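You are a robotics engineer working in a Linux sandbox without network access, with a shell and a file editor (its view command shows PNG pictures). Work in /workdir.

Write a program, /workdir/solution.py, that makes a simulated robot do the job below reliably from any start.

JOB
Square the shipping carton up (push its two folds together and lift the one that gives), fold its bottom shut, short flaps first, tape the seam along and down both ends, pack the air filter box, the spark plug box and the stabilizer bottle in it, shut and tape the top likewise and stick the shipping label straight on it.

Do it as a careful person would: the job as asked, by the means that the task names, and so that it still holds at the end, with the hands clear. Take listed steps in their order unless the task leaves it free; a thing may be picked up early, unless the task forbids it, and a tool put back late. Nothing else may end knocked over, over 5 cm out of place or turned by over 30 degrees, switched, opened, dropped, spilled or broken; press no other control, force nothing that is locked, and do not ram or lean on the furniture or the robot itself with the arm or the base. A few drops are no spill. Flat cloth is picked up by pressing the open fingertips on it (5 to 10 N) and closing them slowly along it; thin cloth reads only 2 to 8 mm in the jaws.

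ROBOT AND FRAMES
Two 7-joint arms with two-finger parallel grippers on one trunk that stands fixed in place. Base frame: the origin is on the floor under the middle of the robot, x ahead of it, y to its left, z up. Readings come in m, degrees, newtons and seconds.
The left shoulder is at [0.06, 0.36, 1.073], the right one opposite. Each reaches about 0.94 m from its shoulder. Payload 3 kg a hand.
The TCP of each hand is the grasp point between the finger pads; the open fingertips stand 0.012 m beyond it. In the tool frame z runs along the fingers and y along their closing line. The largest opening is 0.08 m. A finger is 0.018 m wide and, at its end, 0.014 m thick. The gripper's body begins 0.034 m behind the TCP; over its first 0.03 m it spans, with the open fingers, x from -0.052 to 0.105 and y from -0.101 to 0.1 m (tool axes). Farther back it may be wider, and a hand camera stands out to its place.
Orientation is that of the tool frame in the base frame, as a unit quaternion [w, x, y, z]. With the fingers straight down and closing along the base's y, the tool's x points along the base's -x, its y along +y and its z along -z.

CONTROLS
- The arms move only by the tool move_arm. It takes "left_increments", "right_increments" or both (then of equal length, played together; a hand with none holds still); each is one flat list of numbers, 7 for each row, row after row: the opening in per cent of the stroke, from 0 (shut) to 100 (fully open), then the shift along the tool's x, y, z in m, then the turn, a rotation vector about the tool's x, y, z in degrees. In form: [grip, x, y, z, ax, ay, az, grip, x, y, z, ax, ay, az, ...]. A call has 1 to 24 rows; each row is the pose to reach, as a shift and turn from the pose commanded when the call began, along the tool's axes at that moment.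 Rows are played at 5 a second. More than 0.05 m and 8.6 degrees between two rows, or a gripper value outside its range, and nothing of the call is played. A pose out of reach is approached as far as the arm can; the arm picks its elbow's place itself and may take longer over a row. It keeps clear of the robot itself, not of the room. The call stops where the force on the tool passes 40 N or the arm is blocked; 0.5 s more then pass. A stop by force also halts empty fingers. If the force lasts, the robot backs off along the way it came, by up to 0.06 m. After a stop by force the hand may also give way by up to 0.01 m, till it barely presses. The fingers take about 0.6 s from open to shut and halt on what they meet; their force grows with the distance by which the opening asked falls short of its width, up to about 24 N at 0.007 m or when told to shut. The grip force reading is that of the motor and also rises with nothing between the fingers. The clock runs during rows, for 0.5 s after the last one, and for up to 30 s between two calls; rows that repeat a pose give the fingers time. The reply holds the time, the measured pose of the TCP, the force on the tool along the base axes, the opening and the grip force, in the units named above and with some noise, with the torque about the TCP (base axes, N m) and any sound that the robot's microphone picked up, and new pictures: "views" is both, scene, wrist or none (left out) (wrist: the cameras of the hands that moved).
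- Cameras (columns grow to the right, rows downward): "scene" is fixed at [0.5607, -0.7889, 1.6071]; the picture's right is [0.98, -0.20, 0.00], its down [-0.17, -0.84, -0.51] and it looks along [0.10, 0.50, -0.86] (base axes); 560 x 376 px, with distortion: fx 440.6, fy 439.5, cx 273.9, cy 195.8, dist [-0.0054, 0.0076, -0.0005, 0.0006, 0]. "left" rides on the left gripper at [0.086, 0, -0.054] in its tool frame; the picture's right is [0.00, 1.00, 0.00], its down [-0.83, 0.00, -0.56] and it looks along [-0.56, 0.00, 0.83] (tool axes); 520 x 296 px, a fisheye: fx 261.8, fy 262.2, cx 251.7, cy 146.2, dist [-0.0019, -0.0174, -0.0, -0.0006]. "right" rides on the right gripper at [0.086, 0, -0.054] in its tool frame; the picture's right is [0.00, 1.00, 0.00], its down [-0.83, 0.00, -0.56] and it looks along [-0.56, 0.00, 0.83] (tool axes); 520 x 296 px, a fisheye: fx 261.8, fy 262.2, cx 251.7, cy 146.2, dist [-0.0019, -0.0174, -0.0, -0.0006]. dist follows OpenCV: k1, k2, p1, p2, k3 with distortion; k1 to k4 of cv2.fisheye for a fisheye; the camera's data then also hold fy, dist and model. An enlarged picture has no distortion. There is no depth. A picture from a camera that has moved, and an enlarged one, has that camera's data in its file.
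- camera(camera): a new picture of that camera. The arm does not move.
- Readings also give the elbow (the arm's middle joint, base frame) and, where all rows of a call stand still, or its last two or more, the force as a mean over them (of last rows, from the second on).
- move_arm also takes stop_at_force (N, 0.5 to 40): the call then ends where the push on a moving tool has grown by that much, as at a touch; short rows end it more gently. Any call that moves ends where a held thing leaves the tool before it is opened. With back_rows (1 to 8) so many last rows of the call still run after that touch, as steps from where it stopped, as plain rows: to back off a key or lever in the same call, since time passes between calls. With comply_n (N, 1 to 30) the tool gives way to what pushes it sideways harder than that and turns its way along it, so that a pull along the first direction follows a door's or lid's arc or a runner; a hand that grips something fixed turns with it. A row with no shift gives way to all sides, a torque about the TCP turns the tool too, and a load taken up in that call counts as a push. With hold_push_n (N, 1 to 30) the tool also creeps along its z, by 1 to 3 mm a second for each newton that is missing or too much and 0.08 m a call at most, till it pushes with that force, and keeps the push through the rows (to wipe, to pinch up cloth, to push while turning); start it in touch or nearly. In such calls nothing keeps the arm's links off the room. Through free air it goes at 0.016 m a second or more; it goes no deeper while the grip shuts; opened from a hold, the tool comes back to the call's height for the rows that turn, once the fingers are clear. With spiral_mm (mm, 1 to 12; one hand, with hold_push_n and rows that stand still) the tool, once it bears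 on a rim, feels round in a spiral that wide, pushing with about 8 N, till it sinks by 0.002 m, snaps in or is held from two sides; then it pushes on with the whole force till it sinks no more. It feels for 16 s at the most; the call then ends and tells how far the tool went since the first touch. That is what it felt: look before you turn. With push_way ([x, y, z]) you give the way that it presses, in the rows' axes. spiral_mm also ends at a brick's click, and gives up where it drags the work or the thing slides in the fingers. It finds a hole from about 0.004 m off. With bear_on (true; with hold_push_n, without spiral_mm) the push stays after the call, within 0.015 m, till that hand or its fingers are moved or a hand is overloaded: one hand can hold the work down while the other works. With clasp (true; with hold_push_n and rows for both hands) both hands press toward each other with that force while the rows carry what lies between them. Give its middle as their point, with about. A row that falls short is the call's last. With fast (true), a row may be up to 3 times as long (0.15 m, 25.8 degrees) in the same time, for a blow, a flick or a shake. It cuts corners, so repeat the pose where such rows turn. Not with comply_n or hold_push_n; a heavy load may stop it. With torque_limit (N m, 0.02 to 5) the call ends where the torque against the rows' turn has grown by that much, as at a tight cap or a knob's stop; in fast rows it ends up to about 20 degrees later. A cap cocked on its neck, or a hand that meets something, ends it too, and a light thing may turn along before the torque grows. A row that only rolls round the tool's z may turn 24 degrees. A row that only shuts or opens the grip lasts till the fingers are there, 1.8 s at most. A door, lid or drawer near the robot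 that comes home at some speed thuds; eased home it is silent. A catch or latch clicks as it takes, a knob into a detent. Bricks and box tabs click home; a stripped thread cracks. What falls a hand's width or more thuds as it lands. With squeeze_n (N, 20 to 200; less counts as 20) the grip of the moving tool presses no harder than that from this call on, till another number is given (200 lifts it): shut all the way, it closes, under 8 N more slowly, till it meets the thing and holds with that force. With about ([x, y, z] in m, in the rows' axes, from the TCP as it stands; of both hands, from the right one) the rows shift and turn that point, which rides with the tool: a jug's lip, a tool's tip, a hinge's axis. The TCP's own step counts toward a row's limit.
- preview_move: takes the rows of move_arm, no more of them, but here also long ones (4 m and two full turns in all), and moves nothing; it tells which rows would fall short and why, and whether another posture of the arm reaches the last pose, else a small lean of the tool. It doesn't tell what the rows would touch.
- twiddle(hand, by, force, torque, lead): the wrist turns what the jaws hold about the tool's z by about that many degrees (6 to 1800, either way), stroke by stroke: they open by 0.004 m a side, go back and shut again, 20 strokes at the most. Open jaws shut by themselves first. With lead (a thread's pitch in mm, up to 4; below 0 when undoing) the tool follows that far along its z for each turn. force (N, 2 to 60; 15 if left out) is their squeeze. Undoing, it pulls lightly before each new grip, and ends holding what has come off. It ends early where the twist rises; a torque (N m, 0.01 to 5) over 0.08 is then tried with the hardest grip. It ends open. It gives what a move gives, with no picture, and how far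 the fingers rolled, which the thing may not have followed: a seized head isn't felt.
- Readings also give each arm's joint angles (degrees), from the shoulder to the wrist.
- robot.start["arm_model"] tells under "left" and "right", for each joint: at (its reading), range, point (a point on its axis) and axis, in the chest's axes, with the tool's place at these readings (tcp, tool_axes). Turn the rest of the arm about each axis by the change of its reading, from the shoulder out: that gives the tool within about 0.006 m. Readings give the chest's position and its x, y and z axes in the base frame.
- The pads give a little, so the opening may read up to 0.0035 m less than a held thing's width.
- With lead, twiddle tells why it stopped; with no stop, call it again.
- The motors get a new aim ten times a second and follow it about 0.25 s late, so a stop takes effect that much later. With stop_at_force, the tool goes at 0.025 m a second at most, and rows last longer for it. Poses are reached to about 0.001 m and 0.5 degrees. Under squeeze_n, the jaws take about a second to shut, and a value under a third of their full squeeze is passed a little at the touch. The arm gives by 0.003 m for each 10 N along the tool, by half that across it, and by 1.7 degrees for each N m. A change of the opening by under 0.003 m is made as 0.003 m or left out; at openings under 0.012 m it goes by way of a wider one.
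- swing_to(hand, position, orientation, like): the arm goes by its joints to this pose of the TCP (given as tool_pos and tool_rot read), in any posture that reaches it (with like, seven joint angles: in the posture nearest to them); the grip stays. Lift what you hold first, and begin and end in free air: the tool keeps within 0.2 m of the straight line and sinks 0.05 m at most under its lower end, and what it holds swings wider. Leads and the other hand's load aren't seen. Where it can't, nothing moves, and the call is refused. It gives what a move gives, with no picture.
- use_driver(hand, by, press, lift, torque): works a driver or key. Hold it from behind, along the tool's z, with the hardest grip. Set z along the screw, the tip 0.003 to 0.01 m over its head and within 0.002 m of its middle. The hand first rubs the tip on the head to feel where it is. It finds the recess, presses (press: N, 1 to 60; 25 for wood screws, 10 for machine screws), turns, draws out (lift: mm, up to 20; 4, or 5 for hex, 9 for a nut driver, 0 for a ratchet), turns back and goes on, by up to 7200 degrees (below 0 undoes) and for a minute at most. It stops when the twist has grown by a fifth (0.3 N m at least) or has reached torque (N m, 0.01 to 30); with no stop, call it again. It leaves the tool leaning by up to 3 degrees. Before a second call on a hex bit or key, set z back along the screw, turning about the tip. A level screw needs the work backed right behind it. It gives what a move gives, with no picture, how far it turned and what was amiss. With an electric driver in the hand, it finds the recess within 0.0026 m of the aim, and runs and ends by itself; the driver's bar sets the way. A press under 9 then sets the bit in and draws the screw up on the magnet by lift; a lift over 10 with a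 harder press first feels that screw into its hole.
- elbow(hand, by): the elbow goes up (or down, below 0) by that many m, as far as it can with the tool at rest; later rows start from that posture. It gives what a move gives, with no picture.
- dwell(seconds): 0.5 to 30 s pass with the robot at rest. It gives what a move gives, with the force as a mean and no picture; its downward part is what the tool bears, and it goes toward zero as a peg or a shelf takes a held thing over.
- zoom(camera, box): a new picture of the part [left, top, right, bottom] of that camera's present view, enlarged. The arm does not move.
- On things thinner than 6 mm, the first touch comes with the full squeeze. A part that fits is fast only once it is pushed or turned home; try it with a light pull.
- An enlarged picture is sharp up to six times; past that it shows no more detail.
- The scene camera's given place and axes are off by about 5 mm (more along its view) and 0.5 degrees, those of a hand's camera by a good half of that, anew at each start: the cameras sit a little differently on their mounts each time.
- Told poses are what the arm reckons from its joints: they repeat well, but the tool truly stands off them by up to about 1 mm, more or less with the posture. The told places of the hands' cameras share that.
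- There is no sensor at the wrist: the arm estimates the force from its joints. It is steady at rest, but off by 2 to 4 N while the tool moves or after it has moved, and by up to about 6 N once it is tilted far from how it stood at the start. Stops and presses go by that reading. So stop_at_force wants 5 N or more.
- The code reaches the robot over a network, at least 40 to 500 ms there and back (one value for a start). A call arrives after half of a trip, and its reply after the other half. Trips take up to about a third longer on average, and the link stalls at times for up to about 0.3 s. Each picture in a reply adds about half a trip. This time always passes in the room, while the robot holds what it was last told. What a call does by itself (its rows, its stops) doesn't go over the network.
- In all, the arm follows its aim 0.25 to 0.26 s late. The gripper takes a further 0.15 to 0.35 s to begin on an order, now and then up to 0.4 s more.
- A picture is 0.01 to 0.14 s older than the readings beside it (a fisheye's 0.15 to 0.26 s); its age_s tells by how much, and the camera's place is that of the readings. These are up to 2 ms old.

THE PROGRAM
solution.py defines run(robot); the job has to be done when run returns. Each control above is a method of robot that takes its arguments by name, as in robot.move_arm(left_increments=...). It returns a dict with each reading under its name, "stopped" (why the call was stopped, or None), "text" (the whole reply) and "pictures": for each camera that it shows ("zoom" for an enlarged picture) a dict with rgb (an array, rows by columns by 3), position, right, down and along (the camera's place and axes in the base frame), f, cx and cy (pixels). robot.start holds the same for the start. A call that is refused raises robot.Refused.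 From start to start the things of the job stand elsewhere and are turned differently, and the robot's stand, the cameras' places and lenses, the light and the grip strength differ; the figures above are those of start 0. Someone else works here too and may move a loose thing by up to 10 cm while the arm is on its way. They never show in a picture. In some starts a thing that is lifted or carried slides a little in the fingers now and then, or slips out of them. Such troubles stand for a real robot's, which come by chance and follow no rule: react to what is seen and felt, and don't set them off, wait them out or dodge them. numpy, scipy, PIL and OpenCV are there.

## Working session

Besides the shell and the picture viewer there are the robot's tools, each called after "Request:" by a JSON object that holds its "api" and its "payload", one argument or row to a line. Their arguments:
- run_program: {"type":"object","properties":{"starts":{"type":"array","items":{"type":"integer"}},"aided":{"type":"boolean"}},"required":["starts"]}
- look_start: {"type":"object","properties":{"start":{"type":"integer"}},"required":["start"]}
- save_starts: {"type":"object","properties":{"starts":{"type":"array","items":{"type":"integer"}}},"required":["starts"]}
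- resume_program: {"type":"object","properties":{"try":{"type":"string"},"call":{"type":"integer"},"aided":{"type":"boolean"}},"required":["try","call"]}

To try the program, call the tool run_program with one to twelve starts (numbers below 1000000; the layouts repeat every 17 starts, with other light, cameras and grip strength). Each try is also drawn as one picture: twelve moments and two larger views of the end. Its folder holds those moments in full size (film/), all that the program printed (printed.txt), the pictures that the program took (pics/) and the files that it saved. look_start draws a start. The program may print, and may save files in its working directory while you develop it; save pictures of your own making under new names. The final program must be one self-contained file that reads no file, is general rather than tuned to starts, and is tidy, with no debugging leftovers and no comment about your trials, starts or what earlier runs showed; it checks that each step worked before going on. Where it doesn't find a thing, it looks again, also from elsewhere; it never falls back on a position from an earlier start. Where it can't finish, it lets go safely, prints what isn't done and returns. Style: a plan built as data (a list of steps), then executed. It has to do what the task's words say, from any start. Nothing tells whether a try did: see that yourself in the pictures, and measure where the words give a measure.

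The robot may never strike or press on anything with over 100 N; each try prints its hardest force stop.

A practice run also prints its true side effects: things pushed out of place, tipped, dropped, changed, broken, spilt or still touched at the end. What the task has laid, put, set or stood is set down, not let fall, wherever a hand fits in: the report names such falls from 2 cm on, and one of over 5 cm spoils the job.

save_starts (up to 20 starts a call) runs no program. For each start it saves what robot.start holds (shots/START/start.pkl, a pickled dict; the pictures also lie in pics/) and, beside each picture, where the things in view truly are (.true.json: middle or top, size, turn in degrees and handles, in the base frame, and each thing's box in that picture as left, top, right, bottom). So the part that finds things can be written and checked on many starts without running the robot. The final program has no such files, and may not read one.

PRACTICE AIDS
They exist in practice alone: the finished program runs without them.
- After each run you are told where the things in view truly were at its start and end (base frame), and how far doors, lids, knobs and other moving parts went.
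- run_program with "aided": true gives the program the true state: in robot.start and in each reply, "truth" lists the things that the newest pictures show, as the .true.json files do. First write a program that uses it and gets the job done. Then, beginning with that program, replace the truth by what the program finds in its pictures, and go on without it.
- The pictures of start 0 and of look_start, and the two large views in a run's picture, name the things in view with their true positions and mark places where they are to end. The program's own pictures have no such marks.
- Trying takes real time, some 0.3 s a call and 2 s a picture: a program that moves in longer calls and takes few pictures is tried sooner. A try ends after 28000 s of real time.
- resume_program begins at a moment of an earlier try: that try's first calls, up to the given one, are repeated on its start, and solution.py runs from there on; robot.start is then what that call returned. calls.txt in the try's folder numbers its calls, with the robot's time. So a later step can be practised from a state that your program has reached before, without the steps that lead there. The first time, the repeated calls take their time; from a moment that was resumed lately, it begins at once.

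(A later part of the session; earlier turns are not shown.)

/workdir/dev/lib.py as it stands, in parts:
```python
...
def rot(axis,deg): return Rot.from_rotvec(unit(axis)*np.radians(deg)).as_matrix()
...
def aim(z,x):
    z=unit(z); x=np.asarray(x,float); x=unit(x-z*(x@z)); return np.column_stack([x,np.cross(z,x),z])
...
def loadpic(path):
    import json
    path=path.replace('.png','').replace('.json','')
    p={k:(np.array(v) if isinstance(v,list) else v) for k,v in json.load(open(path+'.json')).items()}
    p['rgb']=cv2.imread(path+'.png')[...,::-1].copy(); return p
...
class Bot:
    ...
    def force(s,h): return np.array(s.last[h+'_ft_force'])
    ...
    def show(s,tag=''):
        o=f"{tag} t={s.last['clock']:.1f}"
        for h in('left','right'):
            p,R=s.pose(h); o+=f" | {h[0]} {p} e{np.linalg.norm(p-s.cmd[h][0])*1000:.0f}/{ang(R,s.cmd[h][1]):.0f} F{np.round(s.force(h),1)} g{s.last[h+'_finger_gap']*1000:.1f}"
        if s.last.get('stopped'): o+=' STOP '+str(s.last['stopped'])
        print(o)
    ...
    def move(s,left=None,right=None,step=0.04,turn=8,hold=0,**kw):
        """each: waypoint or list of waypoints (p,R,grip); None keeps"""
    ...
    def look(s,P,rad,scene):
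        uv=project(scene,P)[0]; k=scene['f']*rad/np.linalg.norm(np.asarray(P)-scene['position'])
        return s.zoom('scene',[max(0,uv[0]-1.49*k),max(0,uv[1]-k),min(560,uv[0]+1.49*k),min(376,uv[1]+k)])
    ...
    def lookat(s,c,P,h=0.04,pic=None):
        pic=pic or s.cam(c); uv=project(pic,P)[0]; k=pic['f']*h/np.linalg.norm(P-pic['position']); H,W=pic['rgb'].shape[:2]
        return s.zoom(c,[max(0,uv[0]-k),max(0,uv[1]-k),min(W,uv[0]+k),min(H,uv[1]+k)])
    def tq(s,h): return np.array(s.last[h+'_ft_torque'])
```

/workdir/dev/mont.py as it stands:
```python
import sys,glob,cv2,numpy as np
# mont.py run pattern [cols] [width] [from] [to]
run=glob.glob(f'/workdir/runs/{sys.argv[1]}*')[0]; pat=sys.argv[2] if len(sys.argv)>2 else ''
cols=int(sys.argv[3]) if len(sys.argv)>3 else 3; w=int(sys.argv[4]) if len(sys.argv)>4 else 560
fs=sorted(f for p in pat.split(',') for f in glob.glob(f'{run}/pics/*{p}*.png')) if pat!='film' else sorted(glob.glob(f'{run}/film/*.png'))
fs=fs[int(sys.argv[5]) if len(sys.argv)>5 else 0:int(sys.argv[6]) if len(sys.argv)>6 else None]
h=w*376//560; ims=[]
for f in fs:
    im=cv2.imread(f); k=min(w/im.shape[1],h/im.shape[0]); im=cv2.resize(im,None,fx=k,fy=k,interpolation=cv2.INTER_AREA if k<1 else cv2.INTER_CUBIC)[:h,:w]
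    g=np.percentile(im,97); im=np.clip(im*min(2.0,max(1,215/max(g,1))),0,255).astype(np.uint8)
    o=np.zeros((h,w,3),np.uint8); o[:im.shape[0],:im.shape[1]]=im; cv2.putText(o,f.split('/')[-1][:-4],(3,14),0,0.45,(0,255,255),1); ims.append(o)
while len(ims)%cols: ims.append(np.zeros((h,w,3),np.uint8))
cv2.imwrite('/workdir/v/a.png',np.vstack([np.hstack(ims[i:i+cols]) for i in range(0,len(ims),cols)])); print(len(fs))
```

View /workdir/v/a.png

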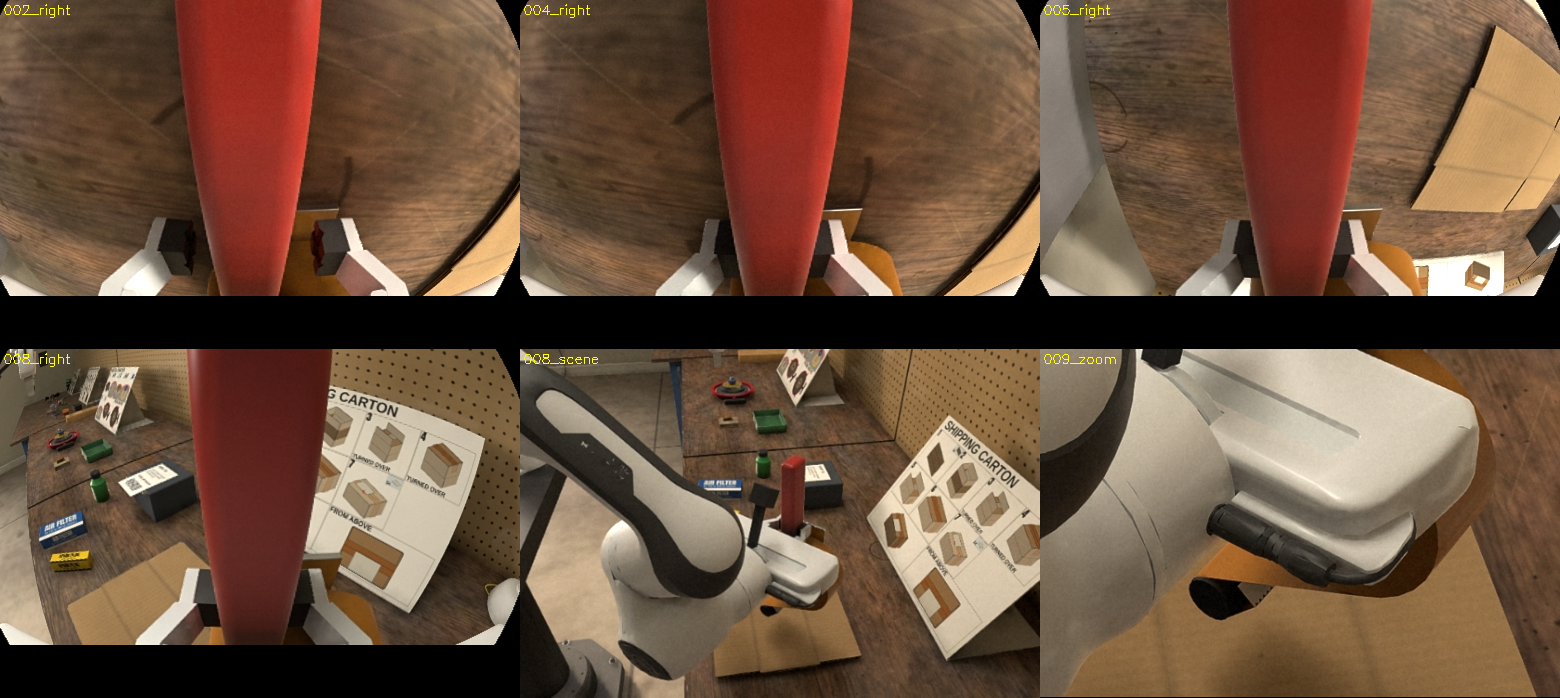

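```bash
cd /workdir; cat > solution.py <<'E'
import sys,time; sys.path.insert(0,'/workdir/dev')
from lib import *
def run(robot):
    b=Bot(robot); b.grip['right']=0; sc=loadpic('/workdir/runs/013_start16/pics/000_scene')
    z=rot(Z,45)@X; t=np.cross(Z,z); O=np.array([0.80,-0.44,0.753])
    def gun(s,h,be):
        u=-Z*np.cos(np.radians(be))+t*np.sin(np.radians(be)); R=aim(z,-u); return (O+s*t+(h+0.0123)*Z-R@np.array([-0.184,-0.0375,0]),R,0)
    RL=aim([0.35,-0.25,-1],[-1,0.5,0])
    b.move(left=[([0.60,-0.1,0.9],RL,0),([0.62,-0.17,0.775],RL)],right=[gun(0,0.04,0),gun(0,0.015,0)],step=0.03,hold=2)
    b.move(left=([0.62,-0.17,0.757],RL),step=0.005,hold=2); b.show()
    def rep(tag):
        b.show(tag); print('    tq',b.tq('right'),'Ft',round(b.force('right')@t,1),b.last['text'].split('sound')[1:])
    rep('pre')
    for h in(0.003,0,-0.003):
        b.move(right=gun(0,h,0),step=0.004,hold=2); rep(h)
    for s in(0.03,0.06,0.09):
        b.move(right=gun(s,-0.003,0),step=0.005,hold=2,views='wrist' if s>0.08 else 'none'); rep(s)
    b.look(O+0.05*t,0.08,sc); b.lookat('left',O+0.05*t,0.1)
    b.move(right=gun(0.11,0.03,0),step=0.005,hold=2); rep('lift');b.look(O+0.05*t,0.08,sc); b.lookat('left',O+0.05*t,0.1)
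    for be in(20,35,50):
        b.move(right=gun(0.11,0.04,be),step=0.01,turn=3,hold=2); rep(be); b.look(O+0.05*t,0.08,sc)
E
```

```text
(no output)
```

Request:
{"api": "resume_program", "payload": {
  "try": "013_start16",
  "call": 7
}}

```text
start 16: the program ran to its end; ended at 49 s after 21 calls; force stops 0; side effects: pk carton left bottom is still touched; pk gun is still touched; picture: runs/014_start16/film.png
truly, at the start (base frame, m): shipping carton middle [0.71, -0.23, 0.742], turned -90.0 degrees; air filter box middle [0.631, 0.077, 0.756], turned -9.0 degrees; shipping carton inside top [0.665, -0.23, 0.818], turned -90.0 degrees; spark plug box middle [0.626, -0.032, 0.753], turned -31.0 degrees; stabilizer bottle middle [0.76, 0.157, 0.779], turned -172.0 degrees; shipping label middle [0.85, 0.025, 0.815], turned -90.0 degrees; shipping carton back bottom flap middle [0.621, -0.38, 0.751], turned to 0.0 degrees (shut 90.0, open 0.0); shipping carton right bottom flap middle [0.625, -0.415, 0.744], turned to -0.0 degrees (shut 90.0, open 0.0); shipping carton front bottom flap middle [0.621, -0.23, 0.742], turned to 0.0 degrees (shut 90.0, open 0.0); shipping carton left bottom flap middle [0.625, -0.195, 0.748], turned to 0.0 degrees (shut 90.0, open 0.0); shipping carton back wall middle [0.71, -0.38, 0.751], turned to 178.0 degrees (shut 90.0, open 0.0); shipping carton right wall middle [0.71, -0.415, 0.744], turned to 2.0 degrees (shut 90.0, open 0.0); pawl block middle [0.69, 0.515, 0.748], turned -90.0 degrees; label feeder middle [0.876, 0.025, 0.777], turned -90.0 degrees; shipping carton left wall middle [0.71, -0.195, 0.748], turned to 2.0 degrees (shut 90.0, open 0.0); scrap tray middle [0.83, 0.485, 0.755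], turned -90.0 degrees
truly, at the end (base frame, m): shipping carton middle [0.711, -0.231, 0.742], turned -90.0 degrees; air filter box middle [0.631, 0.077, 0.756], turned -9.0 degrees; spark plug box middle [0.626, -0.032, 0.753], turned -31.0 degrees; stabilizer bottle middle [0.76, 0.157, 0.779], turned -172.0 degrees; shipping label middle [0.85, 0.025, 0.815], turned -90.0 degrees; shipping carton left bottom flap middle [0.626, -0.196, 0.748], turned to 0.4 degrees (shut 90.0, open 0.0); shipping carton front bottom flap middle [0.622, -0.231, 0.742], turned to -0.0 degrees (shut 90.0, open 0.0); red tape gun middle [0.823, -0.465, 0.855], turned 135.0 degrees; shipping carton left wall middle [0.711, -0.196, 0.748], turned to 2.0 degrees (shut 90.0, open 0.0); shipping carton left top flap middle [0.795, -0.196, 0.748], turned to 0.0 degrees (shut 90.0, open 0.0); shipping carton back top flap middle [0.799, -0.381, 0.751], turned to 0.5 degrees (shut 90.0, open 0.0); shipping carton front top flap middle [0.799, -0.231, 0.742], turned to 0.0 degrees (shut 90.0, open 0.0); shipping carton back bottom flap middle [0.622, -0.381, 0.751], turned to 0.0 degrees (shut 90.0, open 0.0); shipping carton back wall middle [0.71, -0.381, 0.751], turned to 178.0 degrees (shut 90.0, open 0.0); shipping carton right bottom flap middle [0.625, -0.416, 0.744], turned to -0.0 degrees (shut 90.0, open 0.0); carton leaflet middle [1.079, -0.305, 0.873], turned -90.0 degrees
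truly, parts that move: shipping carton back bottom flap turns from 90 (shut) to 0 (open) degrees: 0 at the start, 0 to 0 on the way, 0 at the end; shipping carton right bottom flap turns from 90 (shut) to 0 (open) degrees: -0 at the start, -0 to -0 on the way, -0 at the end; shipping carton front bottom flap turns from 90 (shut) to 0 (open) degrees: 0 at the start, 0 to 0 on the way, -0 at the end; shipping carton left bottom flap turns from 90 (shut) to 0 (open) degrees: 0 at the start, 0 to 0.4 on the way, 0.4 at the end; shipping carton back wall turns from 90 (shut) to 0 (open) degrees: 178 at the start, 178 to 178 on the way, 178 at the end; shipping carton right wall turns from 90 (shut) to 0 (open) degrees: 2 at the start, 2 to 2 on the way, 2 at the end; shipping carton left wall turns from 90 (shut) to 0 (open) degrees: 2 at the start, 2 to 2 on the way, 2 at the end; shipping carton right top flap turns from 90 (shut) to 0 (open) degrees: -0 at the start, -0.1 to -0 on the way, -0.1 at the end
 t=26.2 | l [ 0.6206 -0.1707  0.7631] e6/0 F[-0.8  1.7  9.8] g0.0 | r [ 0.8267 -0.4662  0.9638] e1/0 F[-3.  -0.9  2.2] g22.1
pre t=26.2 | l [ 0.6206 -0.1707  0.7631] e6/0 F[-0.8  1.7  9.8] g0.0 | r [ 0.8267 -0.4662  0.9638] e1/0 F[-3.  -0.9  2.2] g22.1
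    tq [-0.44  0.56 -0.11] Ft 1.5 []
0.003 t=27.9 | l [ 0.6206 -0.1708  0.7631] e6/0 F[-0.4  1.6  9.8] g0.0 | r [ 0.826  -0.4663  0.9523] e1/0 F[-2.4  1.1  3. ] g22.1
    tq [-0.59  0.5  -0.22] Ft 2.5 []
0 t=29.2 | l [ 0.6207 -0.1708  0.7631] e6/0 F[-0.3  1.4  9.8] g0.0 | r [ 0.8267 -0.4662  0.949 ] e0/0 F[-1.4  0.   3.5] g22.1
    tq [-0.74  0.61 -0.03] Ft 1.0 []
-0.003 t=30.4 | l [ 0.6207 -0.1709  0.7631] e6/0 F[0.  1.1 9.7] g0.0 | r [ 0.8266 -0.4662  0.9468] e1/0 F[-0.2  1.3  5.2] g22.1
    tq [-0.62  0.66 -0.05] Ft 1.1 []
0.03 t=32.7 | l [ 0.6207 -0.1709  0.7632] e6/0 F[0.1 1.1 9.4] g0.0 | r [ 0.8053 -0.4449  0.9467] e1/0 F[-0.7 -2.1  8.7] g22.1
    tq [-0.47  0.58 -0.04] Ft -1.0 []
0.06 t=35.0 | l [ 0.6207 -0.1709  0.7632] e6/0 F[0.3 0.8 9.5] g0.0 | r [ 0.7836 -0.4243  0.9468] e1/1 F[-1.5  0.4 10.1] g22.1
    tq [-0.47  0.63 -0.26] Ft 1.3 []
0.09 t=37.4 | l [ 0.6207 -0.1709  0.7631] e6/0 F[0.1 1.  9.7] g0.0 | r [ 0.7624 -0.4028  0.947 ] e1/1 F[-2.9 -0.3  5.6] g22.1
    tq [-0.19  0.61 -0.36] Ft 1.8 []
lift t=41.0 | l [ 0.6207 -0.1709  0.7632] e6/0 F[ 1.6 -1.   9. ] g0.0 | r [ 0.7489 -0.3887  0.9795] e0/0 F[-2.3  0.4  3.3] g22.1
    tq [-0.54  0.63 -0.44] Ft 1.9 []
20 t=44.3 | l [ 0.6207 -0.1709  0.7632] e6/0 F[ 1.3 -0.9  9.4] g0.0 | r [ 0.7914 -0.4314  0.9652] e0/0 F[-0.5  0.   2.3] g22.1
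    tq [-0.64  0.62 -0.1 ] Ft 0.4 []
35 t=46.7 | l [ 0.6207 -0.1709  0.7632] e6/0 F[ 1.5 -0.9  9.2] g0.0 | r [ 0.8186 -0.4584  0.9337] e1/0 F[-3.2  1.   2.5] g22.1
    tq [-0.66  0.51 -0.39] Ft 3.0 []
50 t=49.1 | l [ 0.6207 -0.1709  0.7632] e6/0 F[ 1.3 -0.7  9.3] g0.0 | r [ 0.8384 -0.479   0.8939] e1/0 F[-0.9  0.1  3.1] g22.1
    tq [-0.73  0.6  -0.18] Ft 0.7 []
```

```bash
cd /workdir; ls runs/014*/pics/*.png | xargs -n1 basename | tr '\n' ' '; python3 dev/mont.py 014 'zoom' 3 520 -7
```

```text
011_zoom.png 021_right.png 023_zoom.png 024_left.png 025_zoom.png 027_zoom.png 028_left.png 029_zoom.png 032_zoom.png 034_zoom.png 036_zoom.png 7
```

View /workdir/v/a.png

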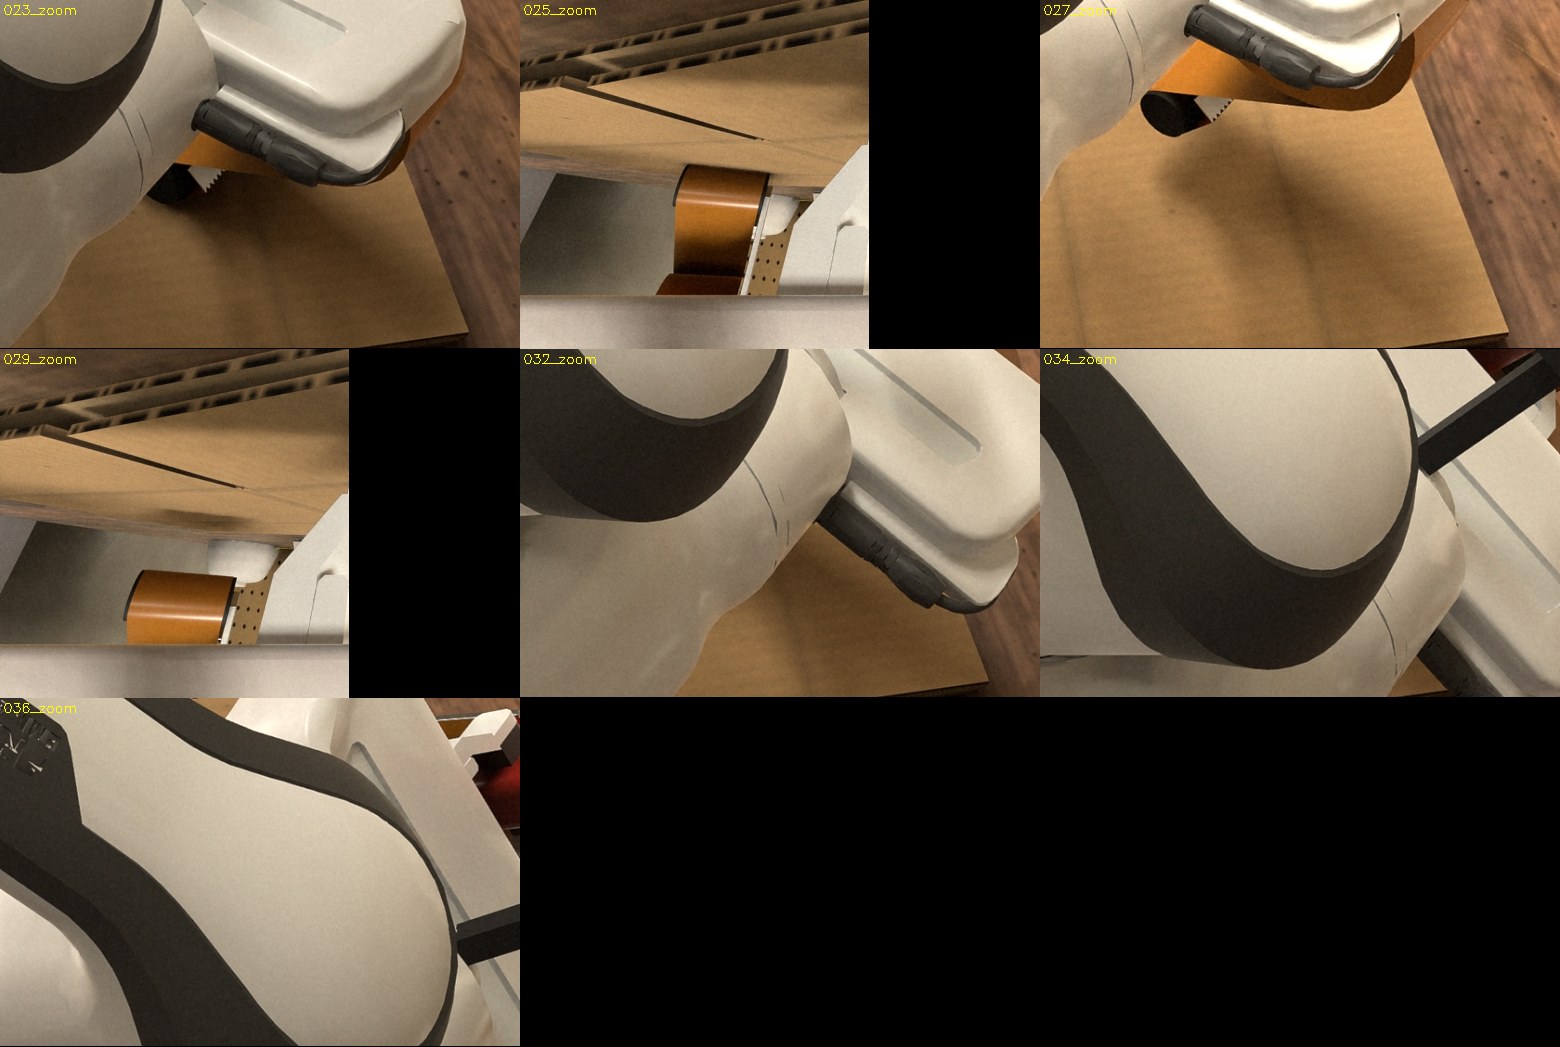

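```bash
cd /workdir; cat > solution.py <<'E'
import sys,time; sys.path.insert(0,'/workdir/dev')
from lib import *
def run(robot):
    b=Bot(robot); b.grip['right']=0; sc=loadpic('/workdir/runs/013_start16/pics/000_scene')
    z=rot(Z,45)@X; t=np.cross(Z,z); O=np.array([0.74,-0.44,0.753])
    def gun(s,h,be):
        u=-Z*np.cos(np.radians(be))+t*np.sin(np.radians(be)); R=aim(z,-u); return (O+s*t+(h+0.0123)*Z-R@np.array([-0.184,-0.0375,0]),R,0)
    def rep(tag):
        b.show(tag); print('    tq',b.tq('right'),'Ft',round(b.force('right')@t,1),[l for l in b.last['text'].split('\n') if ':' not in l or 'sound' in l])
    b.move(right=[gun(0,0.04,0),gun(0,0.01,0)],step=0.03,hold=2); rep('pre')
    b.move(right=gun(0,-0.012,0),step=0.004,hold=6); rep('press')
    b.move(right=gun(0.06,-0.012,0),step=0.005,hold=2); rep('roll')
    b.move(right=gun(0.07,0.04,0),step=0.005,hold=2); rep('lift');b.look(O+0.03*t,0.08,sc)
    z=rot(Z,80)@X; t=np.cross(Z,z); O=np.array([0.71,-0.20,0.750])
    b.move(right=[gun(0,0.04,0),gun(0,0.01,0)],step=0.03,hold=2); rep('pre')
    b.move(right=gun(0,-0.012,0),step=0.004,hold=6); rep('press')
    b.move(right=gun(0.06,-0.012,0),step=0.005,hold=2); rep('roll')
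    b.move(right=gun(0.07,0.04,0),step=0.005,hold=2); rep('lift');b.look(O+0.03*t,0.08,sc); b.lookat('left',O+0.03*t,0.1)
E
```

```text
(no output)
```

Request:
{"api": "resume_program", "payload": {
  "try": "013_start16",
  "call": 7
}}

```text
start 16: the program ran to its end; ended at 45 s after 12 calls; force stops 0; side effects: pk gun is still touched; picture: runs/015_start16/film.png
truly, at the start (base frame, m): shipping carton middle [0.71, -0.23, 0.742], turned -90.0 degrees; air filter box middle [0.631, 0.077, 0.756], turned -9.0 degrees; shipping carton inside top [0.665, -0.23, 0.818], turned -90.0 degrees; spark plug box middle [0.626, -0.032, 0.753], turned -31.0 degrees; stabilizer bottle middle [0.76, 0.157, 0.779], turned -172.0 degrees; shipping label middle [0.85, 0.025, 0.815], turned -90.0 degrees; shipping carton back bottom flap middle [0.621, -0.38, 0.751], turned to 0.0 degrees (shut 90.0, open 0.0); shipping carton right bottom flap middle [0.625, -0.415, 0.744], turned to -0.0 degrees (shut 90.0, open 0.0); shipping carton front bottom flap middle [0.621, -0.23, 0.742], turned to 0.0 degrees (shut 90.0, open 0.0); shipping carton left bottom flap middle [0.625, -0.195, 0.748], turned to 0.0 degrees (shut 90.0, open 0.0); shipping carton back wall middle [0.71, -0.38, 0.751], turned to 178.0 degrees (shut 90.0, open 0.0); shipping carton right wall middle [0.71, -0.415, 0.744], turned to 2.0 degrees (shut 90.0, open 0.0); pawl block middle [0.69, 0.515, 0.748], turned -90.0 degrees; label feeder middle [0.876, 0.025, 0.777], turned -90.0 degrees; shipping carton left wall middle [0.71, -0.195, 0.748], turned to 2.0 degrees (shut 90.0, open 0.0); scrap tray middle [0.83, 0.485, 0.755], turned -90.0 degrees
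truly, at the end (base frame, m): shipping carton middle [0.71, -0.23, 0.742], turned -90.0 degrees; air filter box middle [0.631, 0.077, 0.756], turned -9.0 degrees; shipping carton inside top [0.665, -0.23, 0.819], turned -90.0 degrees; spark plug box middle [0.626, -0.032, 0.753], turned -31.0 degrees; stabilizer bottle middle [0.76, 0.157, 0.779], turned -172.0 degrees; shipping label middle [0.85, 0.025, 0.815], turned -90.0 degrees; red tape gun middle [0.695, -0.198, 0.945], turned 136.0 degrees; shipping carton left wall middle [0.71, -0.195, 0.748], turned to 2.0 degrees (shut 90.0, open 0.0); shipping carton left bottom flap middle [0.625, -0.195, 0.748], turned to 0.4 degrees (shut 90.0, open 0.0); shipping carton front bottom flap middle [0.621, -0.23, 0.742], turned to -0.0 degrees (shut 90.0, open 0.0); shipping carton left top flap middle [0.795, -0.195, 0.748], turned to 0.0 degrees (shut 90.0, open 0.0); shipping carton front top flap middle [0.799, -0.23, 0.742], turned to 0.0 degrees (shut 90.0, open 0.0); shipping carton back wall middle [0.71, -0.38, 0.751], turned to 178.0 degrees (shut 90.0, open 0.0); shipping carton back bottom flap middle [0.621, -0.38, 0.751], turned to 0.0 degrees (shut 90.0, open 0.0); shipping carton back top flap middle [0.799, -0.38, 0.751], turned to 0.0 degrees (shut 90.0, open 0.0); shipping carton right wall middle [0.71, -0.415, 0.744], turned to 2.0 degrees (shut 90.0, open 0.0)
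truly, parts that move: shipping carton back bottom flap turns from 90 (shut) to 0 (open) degrees: 0 at the start, 0 to 0 on the way, 0 at the end; shipping carton right bottom flap turns from 90 (shut) to 0 (open) degrees: -0 at the start, -0 to -0 on the way, 0 at the end; shipping carton front bottom flap turns from 90 (shut) to 0 (open) degrees: 0 at the start, 0 to 0 on the way, -0 at the end; shipping carton left bottom flap turns from 90 (shut) to 0 (open) degrees: 0 at the start, 0 to 0.4 on the way, 0.4 at the end; shipping carton back wall turns from 90 (shut) to 0 (open) degrees: 178 at the start, 178 to 178 on the way, 178 at the end; shipping carton right wall turns from 90 (shut) to 0 (open) degrees: 2 at the start, 2 to 2 on the way, 2 at the end; shipping carton left wall turns from 90 (shut) to 0 (open) degrees: 2 at the start, 2 to 2 on the way, 2 at the end; shipping carton back top flap turns from 90 (shut) to 0 (open) degrees: 0 at the start, 0 to 0 on the way, 0 at the end
pre t=21.5 | l [0.655  0.2396 1.0565] e0/0 F[ 2.3 -0.1  0. ] g80.1 | r [ 0.7663 -0.4666  0.9589] e0/0 F[-1.8  0.9  3.2] g22.1
    tq [-0.64  0.73 -0.31] Ft 1.9 []
press t=24.6 | l [0.6546 0.2398 1.0568] e0/0 F[ 2.2 -0.1  0.1] g80.1 | r [ 0.7671 -0.4672  0.9434] e6/1 F[-0.7 -1.4 16.5] g22.1
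    tq [-0.39  0.87 -0.07] Ft -0.5 []
roll t=28.1 | l [0.6546 0.2398 1.0568] e0/0 F[ 2.2 -0.2  0.3] g80.1 | r [ 0.7256 -0.4246  0.9451] e8/1 F[-0.9 -1.4 18.2] g22.1
    tq [-0.23  0.37 -0.21] Ft -0.4 []
lift t=31.4 | l [0.6549 0.2396 1.0566] e0/0 F[ 3.1 -1.7  0.8] g80.1 | r [ 0.717  -0.4168  0.989 ] e0/0 F[-2.4  1.5  2.8] g22.1
    tq [-0.54  0.67 -0.46] Ft 2.8 []
pre t=34.6 | l [0.6549 0.2399 1.0566] e0/0 F[ 0.5 -0.1  0.8] g80.1 | r [ 0.7469 -0.2067  0.9562] e0/0 F[-1.5  2.   2.1] g22.1
    tq [-0.71  0.24 -0.24] Ft 1.8 []
press t=37.6 | l [0.6545 0.2399 1.0568] e0/0 F[0.5 0.  0.7] g80.1 | r [ 0.7479 -0.2056  0.9448] e11/1 F[-0.9  0.7 22.8] g22.1
    tq [-1.13  0.68 -0.3 ] Ft 1.0 []
roll t=41.1 | l [0.6545 0.24   1.0568] e1/0 F[ 0.4 -0.1  0.7] g80.1 | r [ 0.6894 -0.1949  0.9443] e10/0 F[-1.   2.  24.1] g22.1
    tq [-0.73  0.68 -0.44] Ft 1.3 []
lift t=44.5 | l [0.6549 0.2398 1.0566] e0/0 F[-0.5 -0.4  0.6] g80.1 | r [ 0.6778 -0.1947  0.9866] e0/0 F[-0.1  1.   1.8] g22.1
    tq [-0.72  0.37 -0.12] Ft 0.3 []
```

```bash
cd /workdir; python3 dev/mont.py 015 'zoom' 3 520 -3
```

```text
3
```

View /workdir/v/a.png

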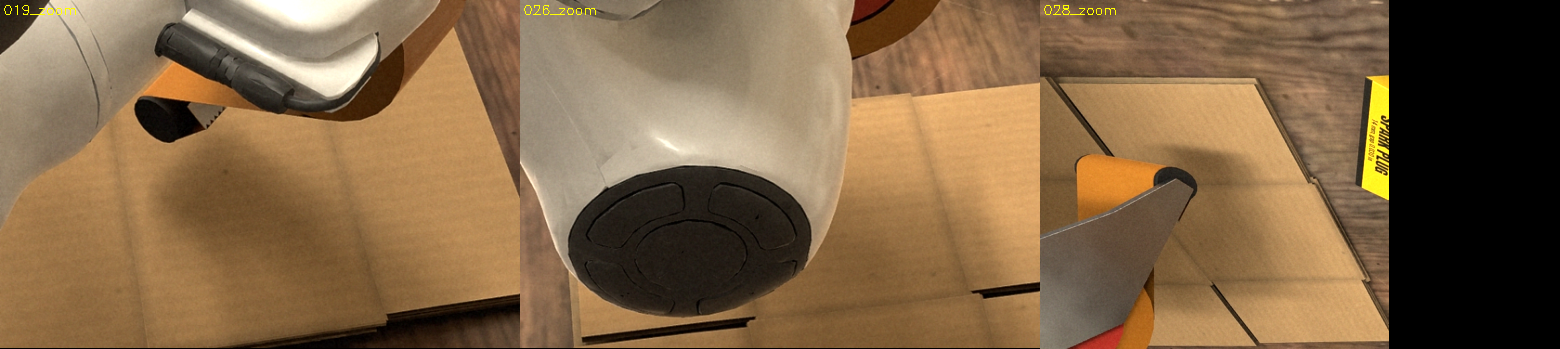

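```bash
cd /workdir && ls && cat dev/lib.py && cat solution.py
```

```text
dev
pics
runs
shots
solution.py
start0
v
import numpy as np, cv2
from scipy.spatial.transform import Rotation as Rot, Slerp
np.set_printoptions(precision=4, suppress=True, linewidth=160)
X,Y,Z=np.eye(3)
def unit(v): v=np.asarray(v,float); return v/np.linalg.norm(v)
def rot(axis,deg): return Rot.from_rotvec(unit(axis)*np.radians(deg)).as_matrix()
def q2R(q): return Rot.from_quat([q[1],q[2],q[3],q[0]]).as_matrix()
def R2q(R): q=Rot.from_matrix(R).as_quat(); return [float(q[3]),float(q[0]),float(q[1]),float(q[2])]
def aim(z,x):
    z=unit(z); x=np.asarray(x,float); x=unit(x-z*(x@z)); return np.column_stack([x,np.cross(z,x),z])
def ang(A,B): return np.degrees(np.linalg.norm(Rot.from_matrix(A.T@B).as_rotvec()))
DOWN=aim(-Z,-X)
def project(pic,P):
    d=np.atleast_2d(P)-pic['position']; c=np.stack([d@pic['right'],d@pic['down'],d@pic['along']],-1)
    f=pic['f']; fy=pic.get('fy',f); m=pic.get('model')
    if m=='fisheye':
        r=np.hypot(c[...,0],c[...,1])+1e-12; th=np.arctan2(r,c[...,2]); k=pic['dist']
        td=th*(1+k[0]*th**2+k[1]*th**4+k[2]*th**6+k[3]*th**8); x=c[...,0]*td/r; y=c[...,1]*td/r
    else:
        x=c[...,0]/c[...,2]; y=c[...,1]/c[...,2]
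        if m=='radial':
            k1,k2,p1,p2,k3=pic['dist']; r2=x*x+y*y; s=1+k1*r2+k2*r2**2+k3*r2**3
            x,y=x*s+2*p1*x*y+p2*(r2+2*x*x),y*s+p1*(r2+2*y*y)+2*p2*x*y
    return np.stack([f*x+pic['cx'],fy*y+pic['cy']],-1)
def ray(pic,uv):
    uv=np.atleast_2d(np.asarray(uv,float)); f=pic['f']; fy=pic.get('fy',f); m=pic.get('model')
    x=(uv[:,0]-pic['cx'])/f; y=(uv[:,1]-pic['cy'])/fy; z=np.ones_like(x)
    if m=='fisheye':
        td=np.hypot(x,y)+1e-12; th=td.copy(); k=pic['dist']
        for _ in range(12): th=td/(1+k[0]*th**2+k[1]*th**4+k[2]*th**6+k[3]*th**8)
        x,y,z=x/td*np.sin(th),y/td*np.sin(th),np.cos(th)
    elif m=='radial':
        k1,k2,p1,p2,k3=pic['dist']; x0,y0=x.copy(),y.copy()
        for _ in range(8):
            r2=x*x+y*y; s=1+k1*r2+k2*r2**2+k3*r2**3
            x,y=(x0-2*p1*x*y-p2*(r2+2*x*x))/s,(y0-p1*(r2+2*y*y)-2*p2*x*y)/s
    d=np.outer(x,pic['right'])+np.outer(y,pic['down'])+np.outer(z,pic['along'])
    return d/np.linalg.norm(d,axis=1,keepdims=True)
def on_plane(pic,uv,p0,n=Z):
    if np.isscalar(p0): p0=Z*p0
    d=ray(pic,uv); t=((p0-pic['position'])@n)/(d@n); return pic['position']+d*t[:,None]
def loadpic(path):
    import json
    path=path.replace('.png','').replace('.json','')
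    p={k:(np.array(v) if isinstance(v,list) else v) for k,v in json.load(open(path+'.json')).items()}
    p['rgb']=cv2.imread(path+'.png')[...,::-1].copy(); return p
def tri(obs):
    A=np.zeros((3,3)); b=np.zeros(3)
    for pic,uv in obs:
        d=ray(pic,uv)[0]; M=np.eye(3)-np.outer(d,d); A+=M; b+=M@pic['position']
    return np.linalg.solve(A,b)
class Bot:
    def __init__(s,robot):
        s.r=robot; s.last=robot.start; s.cmd={}; s.grip={}; s.truth={}; s.n=0; s.fresh={}
        for h in('left','right'):
            s.cmd[h]=s.pose(h); s.grip[h]=min(100,round(s.last[h+'_finger_gap']/0.0008)) if h+'_finger_gap' in s.last else 100
        s.take(robot.start)
    def take(s,r):
        if 'left_tool_pos' in r or 'right_tool_pos' in r: s.last={**s.last,**r}
        t=r.get('truth')
        if t:
            if isinstance(t,dict): t=t.get('things',[])
            s.fresh={x['name'].replace('shipping carton ',''):x for x in t}; s.truth.update(s.fresh)
        return r
    def pose(s,h): return np.array(s.last[h+'_tool_pos'],float),q2R(s.last[h+'_tool_rot'])
    def force(s,h): return np.array(s.last[h+'_ft_force'])
    def q(s,h): return np.array(s.last[h+'_joint angles'])
    def show(s,tag=''):
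        o=f"{tag} t={s.last['clock']:.1f}"
        for h in('left','right'):
            p,R=s.pose(h); o+=f" | {h[0]} {p} e{np.linalg.norm(p-s.cmd[h][0])*1000:.0f}/{ang(R,s.cmd[h][1]):.0f} F{np.round(s.force(h),1)} g{s.last[h+'_finger_gap']*1000:.1f}"
        if s.last.get('stopped'): o+=' STOP '+str(s.last['stopped'])
        print(o)
    def play(s,paths,**kw):
        """paths: {hand: [(p,R,grip)...]} one entry per row"""
        n=max(len(v) for v in paths.values()); views=kw.pop('views','none')
        paths={h:v+[v[-1]]*(n-len(v)) for h,v in paths.items()}
        nc=-(-n//24); per=-(-n//nc)
        for a in range(0,n,per):
            args={}; bad=False
            for h,v in paths.items():
                p0,R0=s.cmd[h]; rows=[]
                for p,R,g in v[a:a+per]:
                    rows+=[float(g),*map(float,R0.T@(p-p0)),*map(float,np.degrees(Rot.from_matrix(R0.T@R).as_rotvec()))]
                args[h+'_increments']=rows
            r=s.take(s.r.move_arm(**args,views=views if a+per>=n else 'none',**kw)); s.n+=1
            for h,v in paths.items():
                p,R,g=v[min(a+per,n)-1]; s.grip[h]=g; pm,Rm=s.pose(h)
                if r['stopped'] or 'hold_push_n' in kw or 'comply_n' in kw or np.linalg.norm(pm-p)>0.03 or ang(R,Rm)>8:
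                    if not r['stopped']: print('  resync',h,pm-p,round(ang(R,Rm),1),r['text'].split('\n')[0][:200])
                    s.cmd[h]=(pm,Rm); bad=bad or not('hold_push_n' in kw or 'comply_n' in kw)
                else: s.cmd[h]=(p,R)
            if r['stopped'] or bad: break
        return r
    def move(s,left=None,right=None,step=0.04,turn=8,hold=0,**kw):
        """each: waypoint or list of waypoints (p,R,grip); None keeps"""
        W={h:(w if isinstance(w,list) else [w]) for h,w in(('left',left),('right',right)) if w is not None}
        m=max(len(w) for w in W.values()); cur={h:(*s.cmd[h],s.grip[h]) for h in W}; paths={h:[] for h in W}
        for i in range(m):
            nx={}
            for h,w in W.items():
                t=tuple(w[min(i,len(w)-1)]); t=t+(None,)*(3-len(t))
                nx[h]=tuple(c if v is None else (np.asarray(v,float) if j<2 else v) for j,(v,c) in enumerate(zip(t,cur[h])))
            n=max(1,*[int(np.ceil(max(np.linalg.norm(nx[h][0]-cur[h][0])/step,ang(nx[h][1],cur[h][1])/turn)-1e-6)) for h in W])
            for h in W:
                rv=Rot.from_matrix(cur[h][1].T@nx[h][1]).as_rotvec()
                for k in range(1,n+1):
                    paths[h].append((cur[h][0]+(nx[h][0]-cur[h][0])*k/n,cur[h][1]@Rot.from_rotvec(rv*k/n).as_matrix(),nx[h][2]))
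            cur=nx
        for h in W: paths[h]+=[paths[h][-1]]*hold
        return s.play(paths,**kw)
    def swing(s,h,p,R,like=None):
        kw={} if like is None else {'like':[float(v) for v in like]}
        r=s.take(s.r.swing_to(hand=h,position=[float(v) for v in p],orientation=R2q(R),**kw)); s.cmd[h]=(np.array(p,float),R) if not r['stopped'] else s.pose(h); return r
    def cam(s,c): return s.take(s.r.camera(camera=c))['pictures'][c]
    def zoom(s,c,box): return s.take(s.r.zoom(camera=c,box=[int(v) for v in box]))['pictures']['zoom']
    def look(s,P,rad,scene):
        uv=project(scene,P)[0]; k=scene['f']*rad/np.linalg.norm(np.asarray(P)-scene['position'])
        return s.zoom('scene',[max(0,uv[0]-1.49*k),max(0,uv[1]-k),min(560,uv[0]+1.49*k),min(376,uv[1]+k)])
    def dwell(s,t): return s.take(s.r.dwell(seconds=t))
    def angles(s):
        return ' '.join(f"{''.join(w[0] for w in n.split())}={t['now']:.0f}" for n,t in sorted(s.fresh.items()) if 'now' in t)
    def rep(s,t=''):
        s.show(str(t)); c=s.fresh.get('shipping carton'); w=s.fresh.get('back wall')
        print('   ',s.angles(),*([c['centre'],c['yaw'],c['tilt']] if c else []),*(['bw',w['centre']] if w else []))
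    def lookat(s,c,P,h=0.04,pic=None):
        pic=pic or s.cam(c); uv=project(pic,P)[0]; k=pic['f']*h/np.linalg.norm(P-pic['position']); H,W=pic['rgb'].shape[:2]
        return s.zoom(c,[max(0,uv[0]-k),max(0,uv[1]-k),min(W,uv[0]+k),min(H,uv[1]+k)])
    def tq(s,h): return np.array(s.last[h+'_ft_torque'])
import sys,time; sys.path.insert(0,'/workdir/dev')
from lib import *
def run(robot):
    b=Bot(robot); b.grip['right']=0; sc=loadpic('/workdir/runs/013_start16/pics/000_scene')
    z=rot(Z,45)@X; t=np.cross(Z,z); O=np.array([0.74,-0.44,0.753])
    def gun(s,h,be):
        u=-Z*np.cos(np.radians(be))+t*np.sin(np.radians(be)); R=aim(z,-u); return (O+s*t+(h+0.0123)*Z-R@np.array([-0.184,-0.0375,0]),R,0)
    def rep(tag):
        b.show(tag); print('    tq',b.tq('right'),'Ft',round(b.force('right')@t,1),[l for l in b.last['text'].split('\n') if ':' not in l or 'sound' in l])
    b.move(right=[gun(0,0.04,0),gun(0,0.01,0)],step=0.03,hold=2); rep('pre')
    b.move(right=gun(0,-0.012,0),step=0.004,hold=6); rep('press')
    b.move(right=gun(0.06,-0.012,0),step=0.005,hold=2); rep('roll')
    b.move(right=gun(0.07,0.04,0),step=0.005,hold=2); rep('lift');b.look(O+0.03*t,0.08,sc)
    z=rot(Z,80)@X; t=np.cross(Z,z); O=np.array([0.71,-0.20,0.750])
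    b.move(right=[gun(0,0.04,0),gun(0,0.01,0)],step=0.03,hold=2); rep('pre')
    b.move(right=gun(0,-0.012,0),step=0.004,hold=6); rep('press')
    b.move(right=gun(0.06,-0.012,0),step=0.005,hold=2); rep('roll')
    b.move(right=gun(0.07,0.04,0),step=0.005,hold=2); rep('lift');b.look(O+0.03*t,0.08,sc); b.lookat('left',O+0.03*t,0.1)
```

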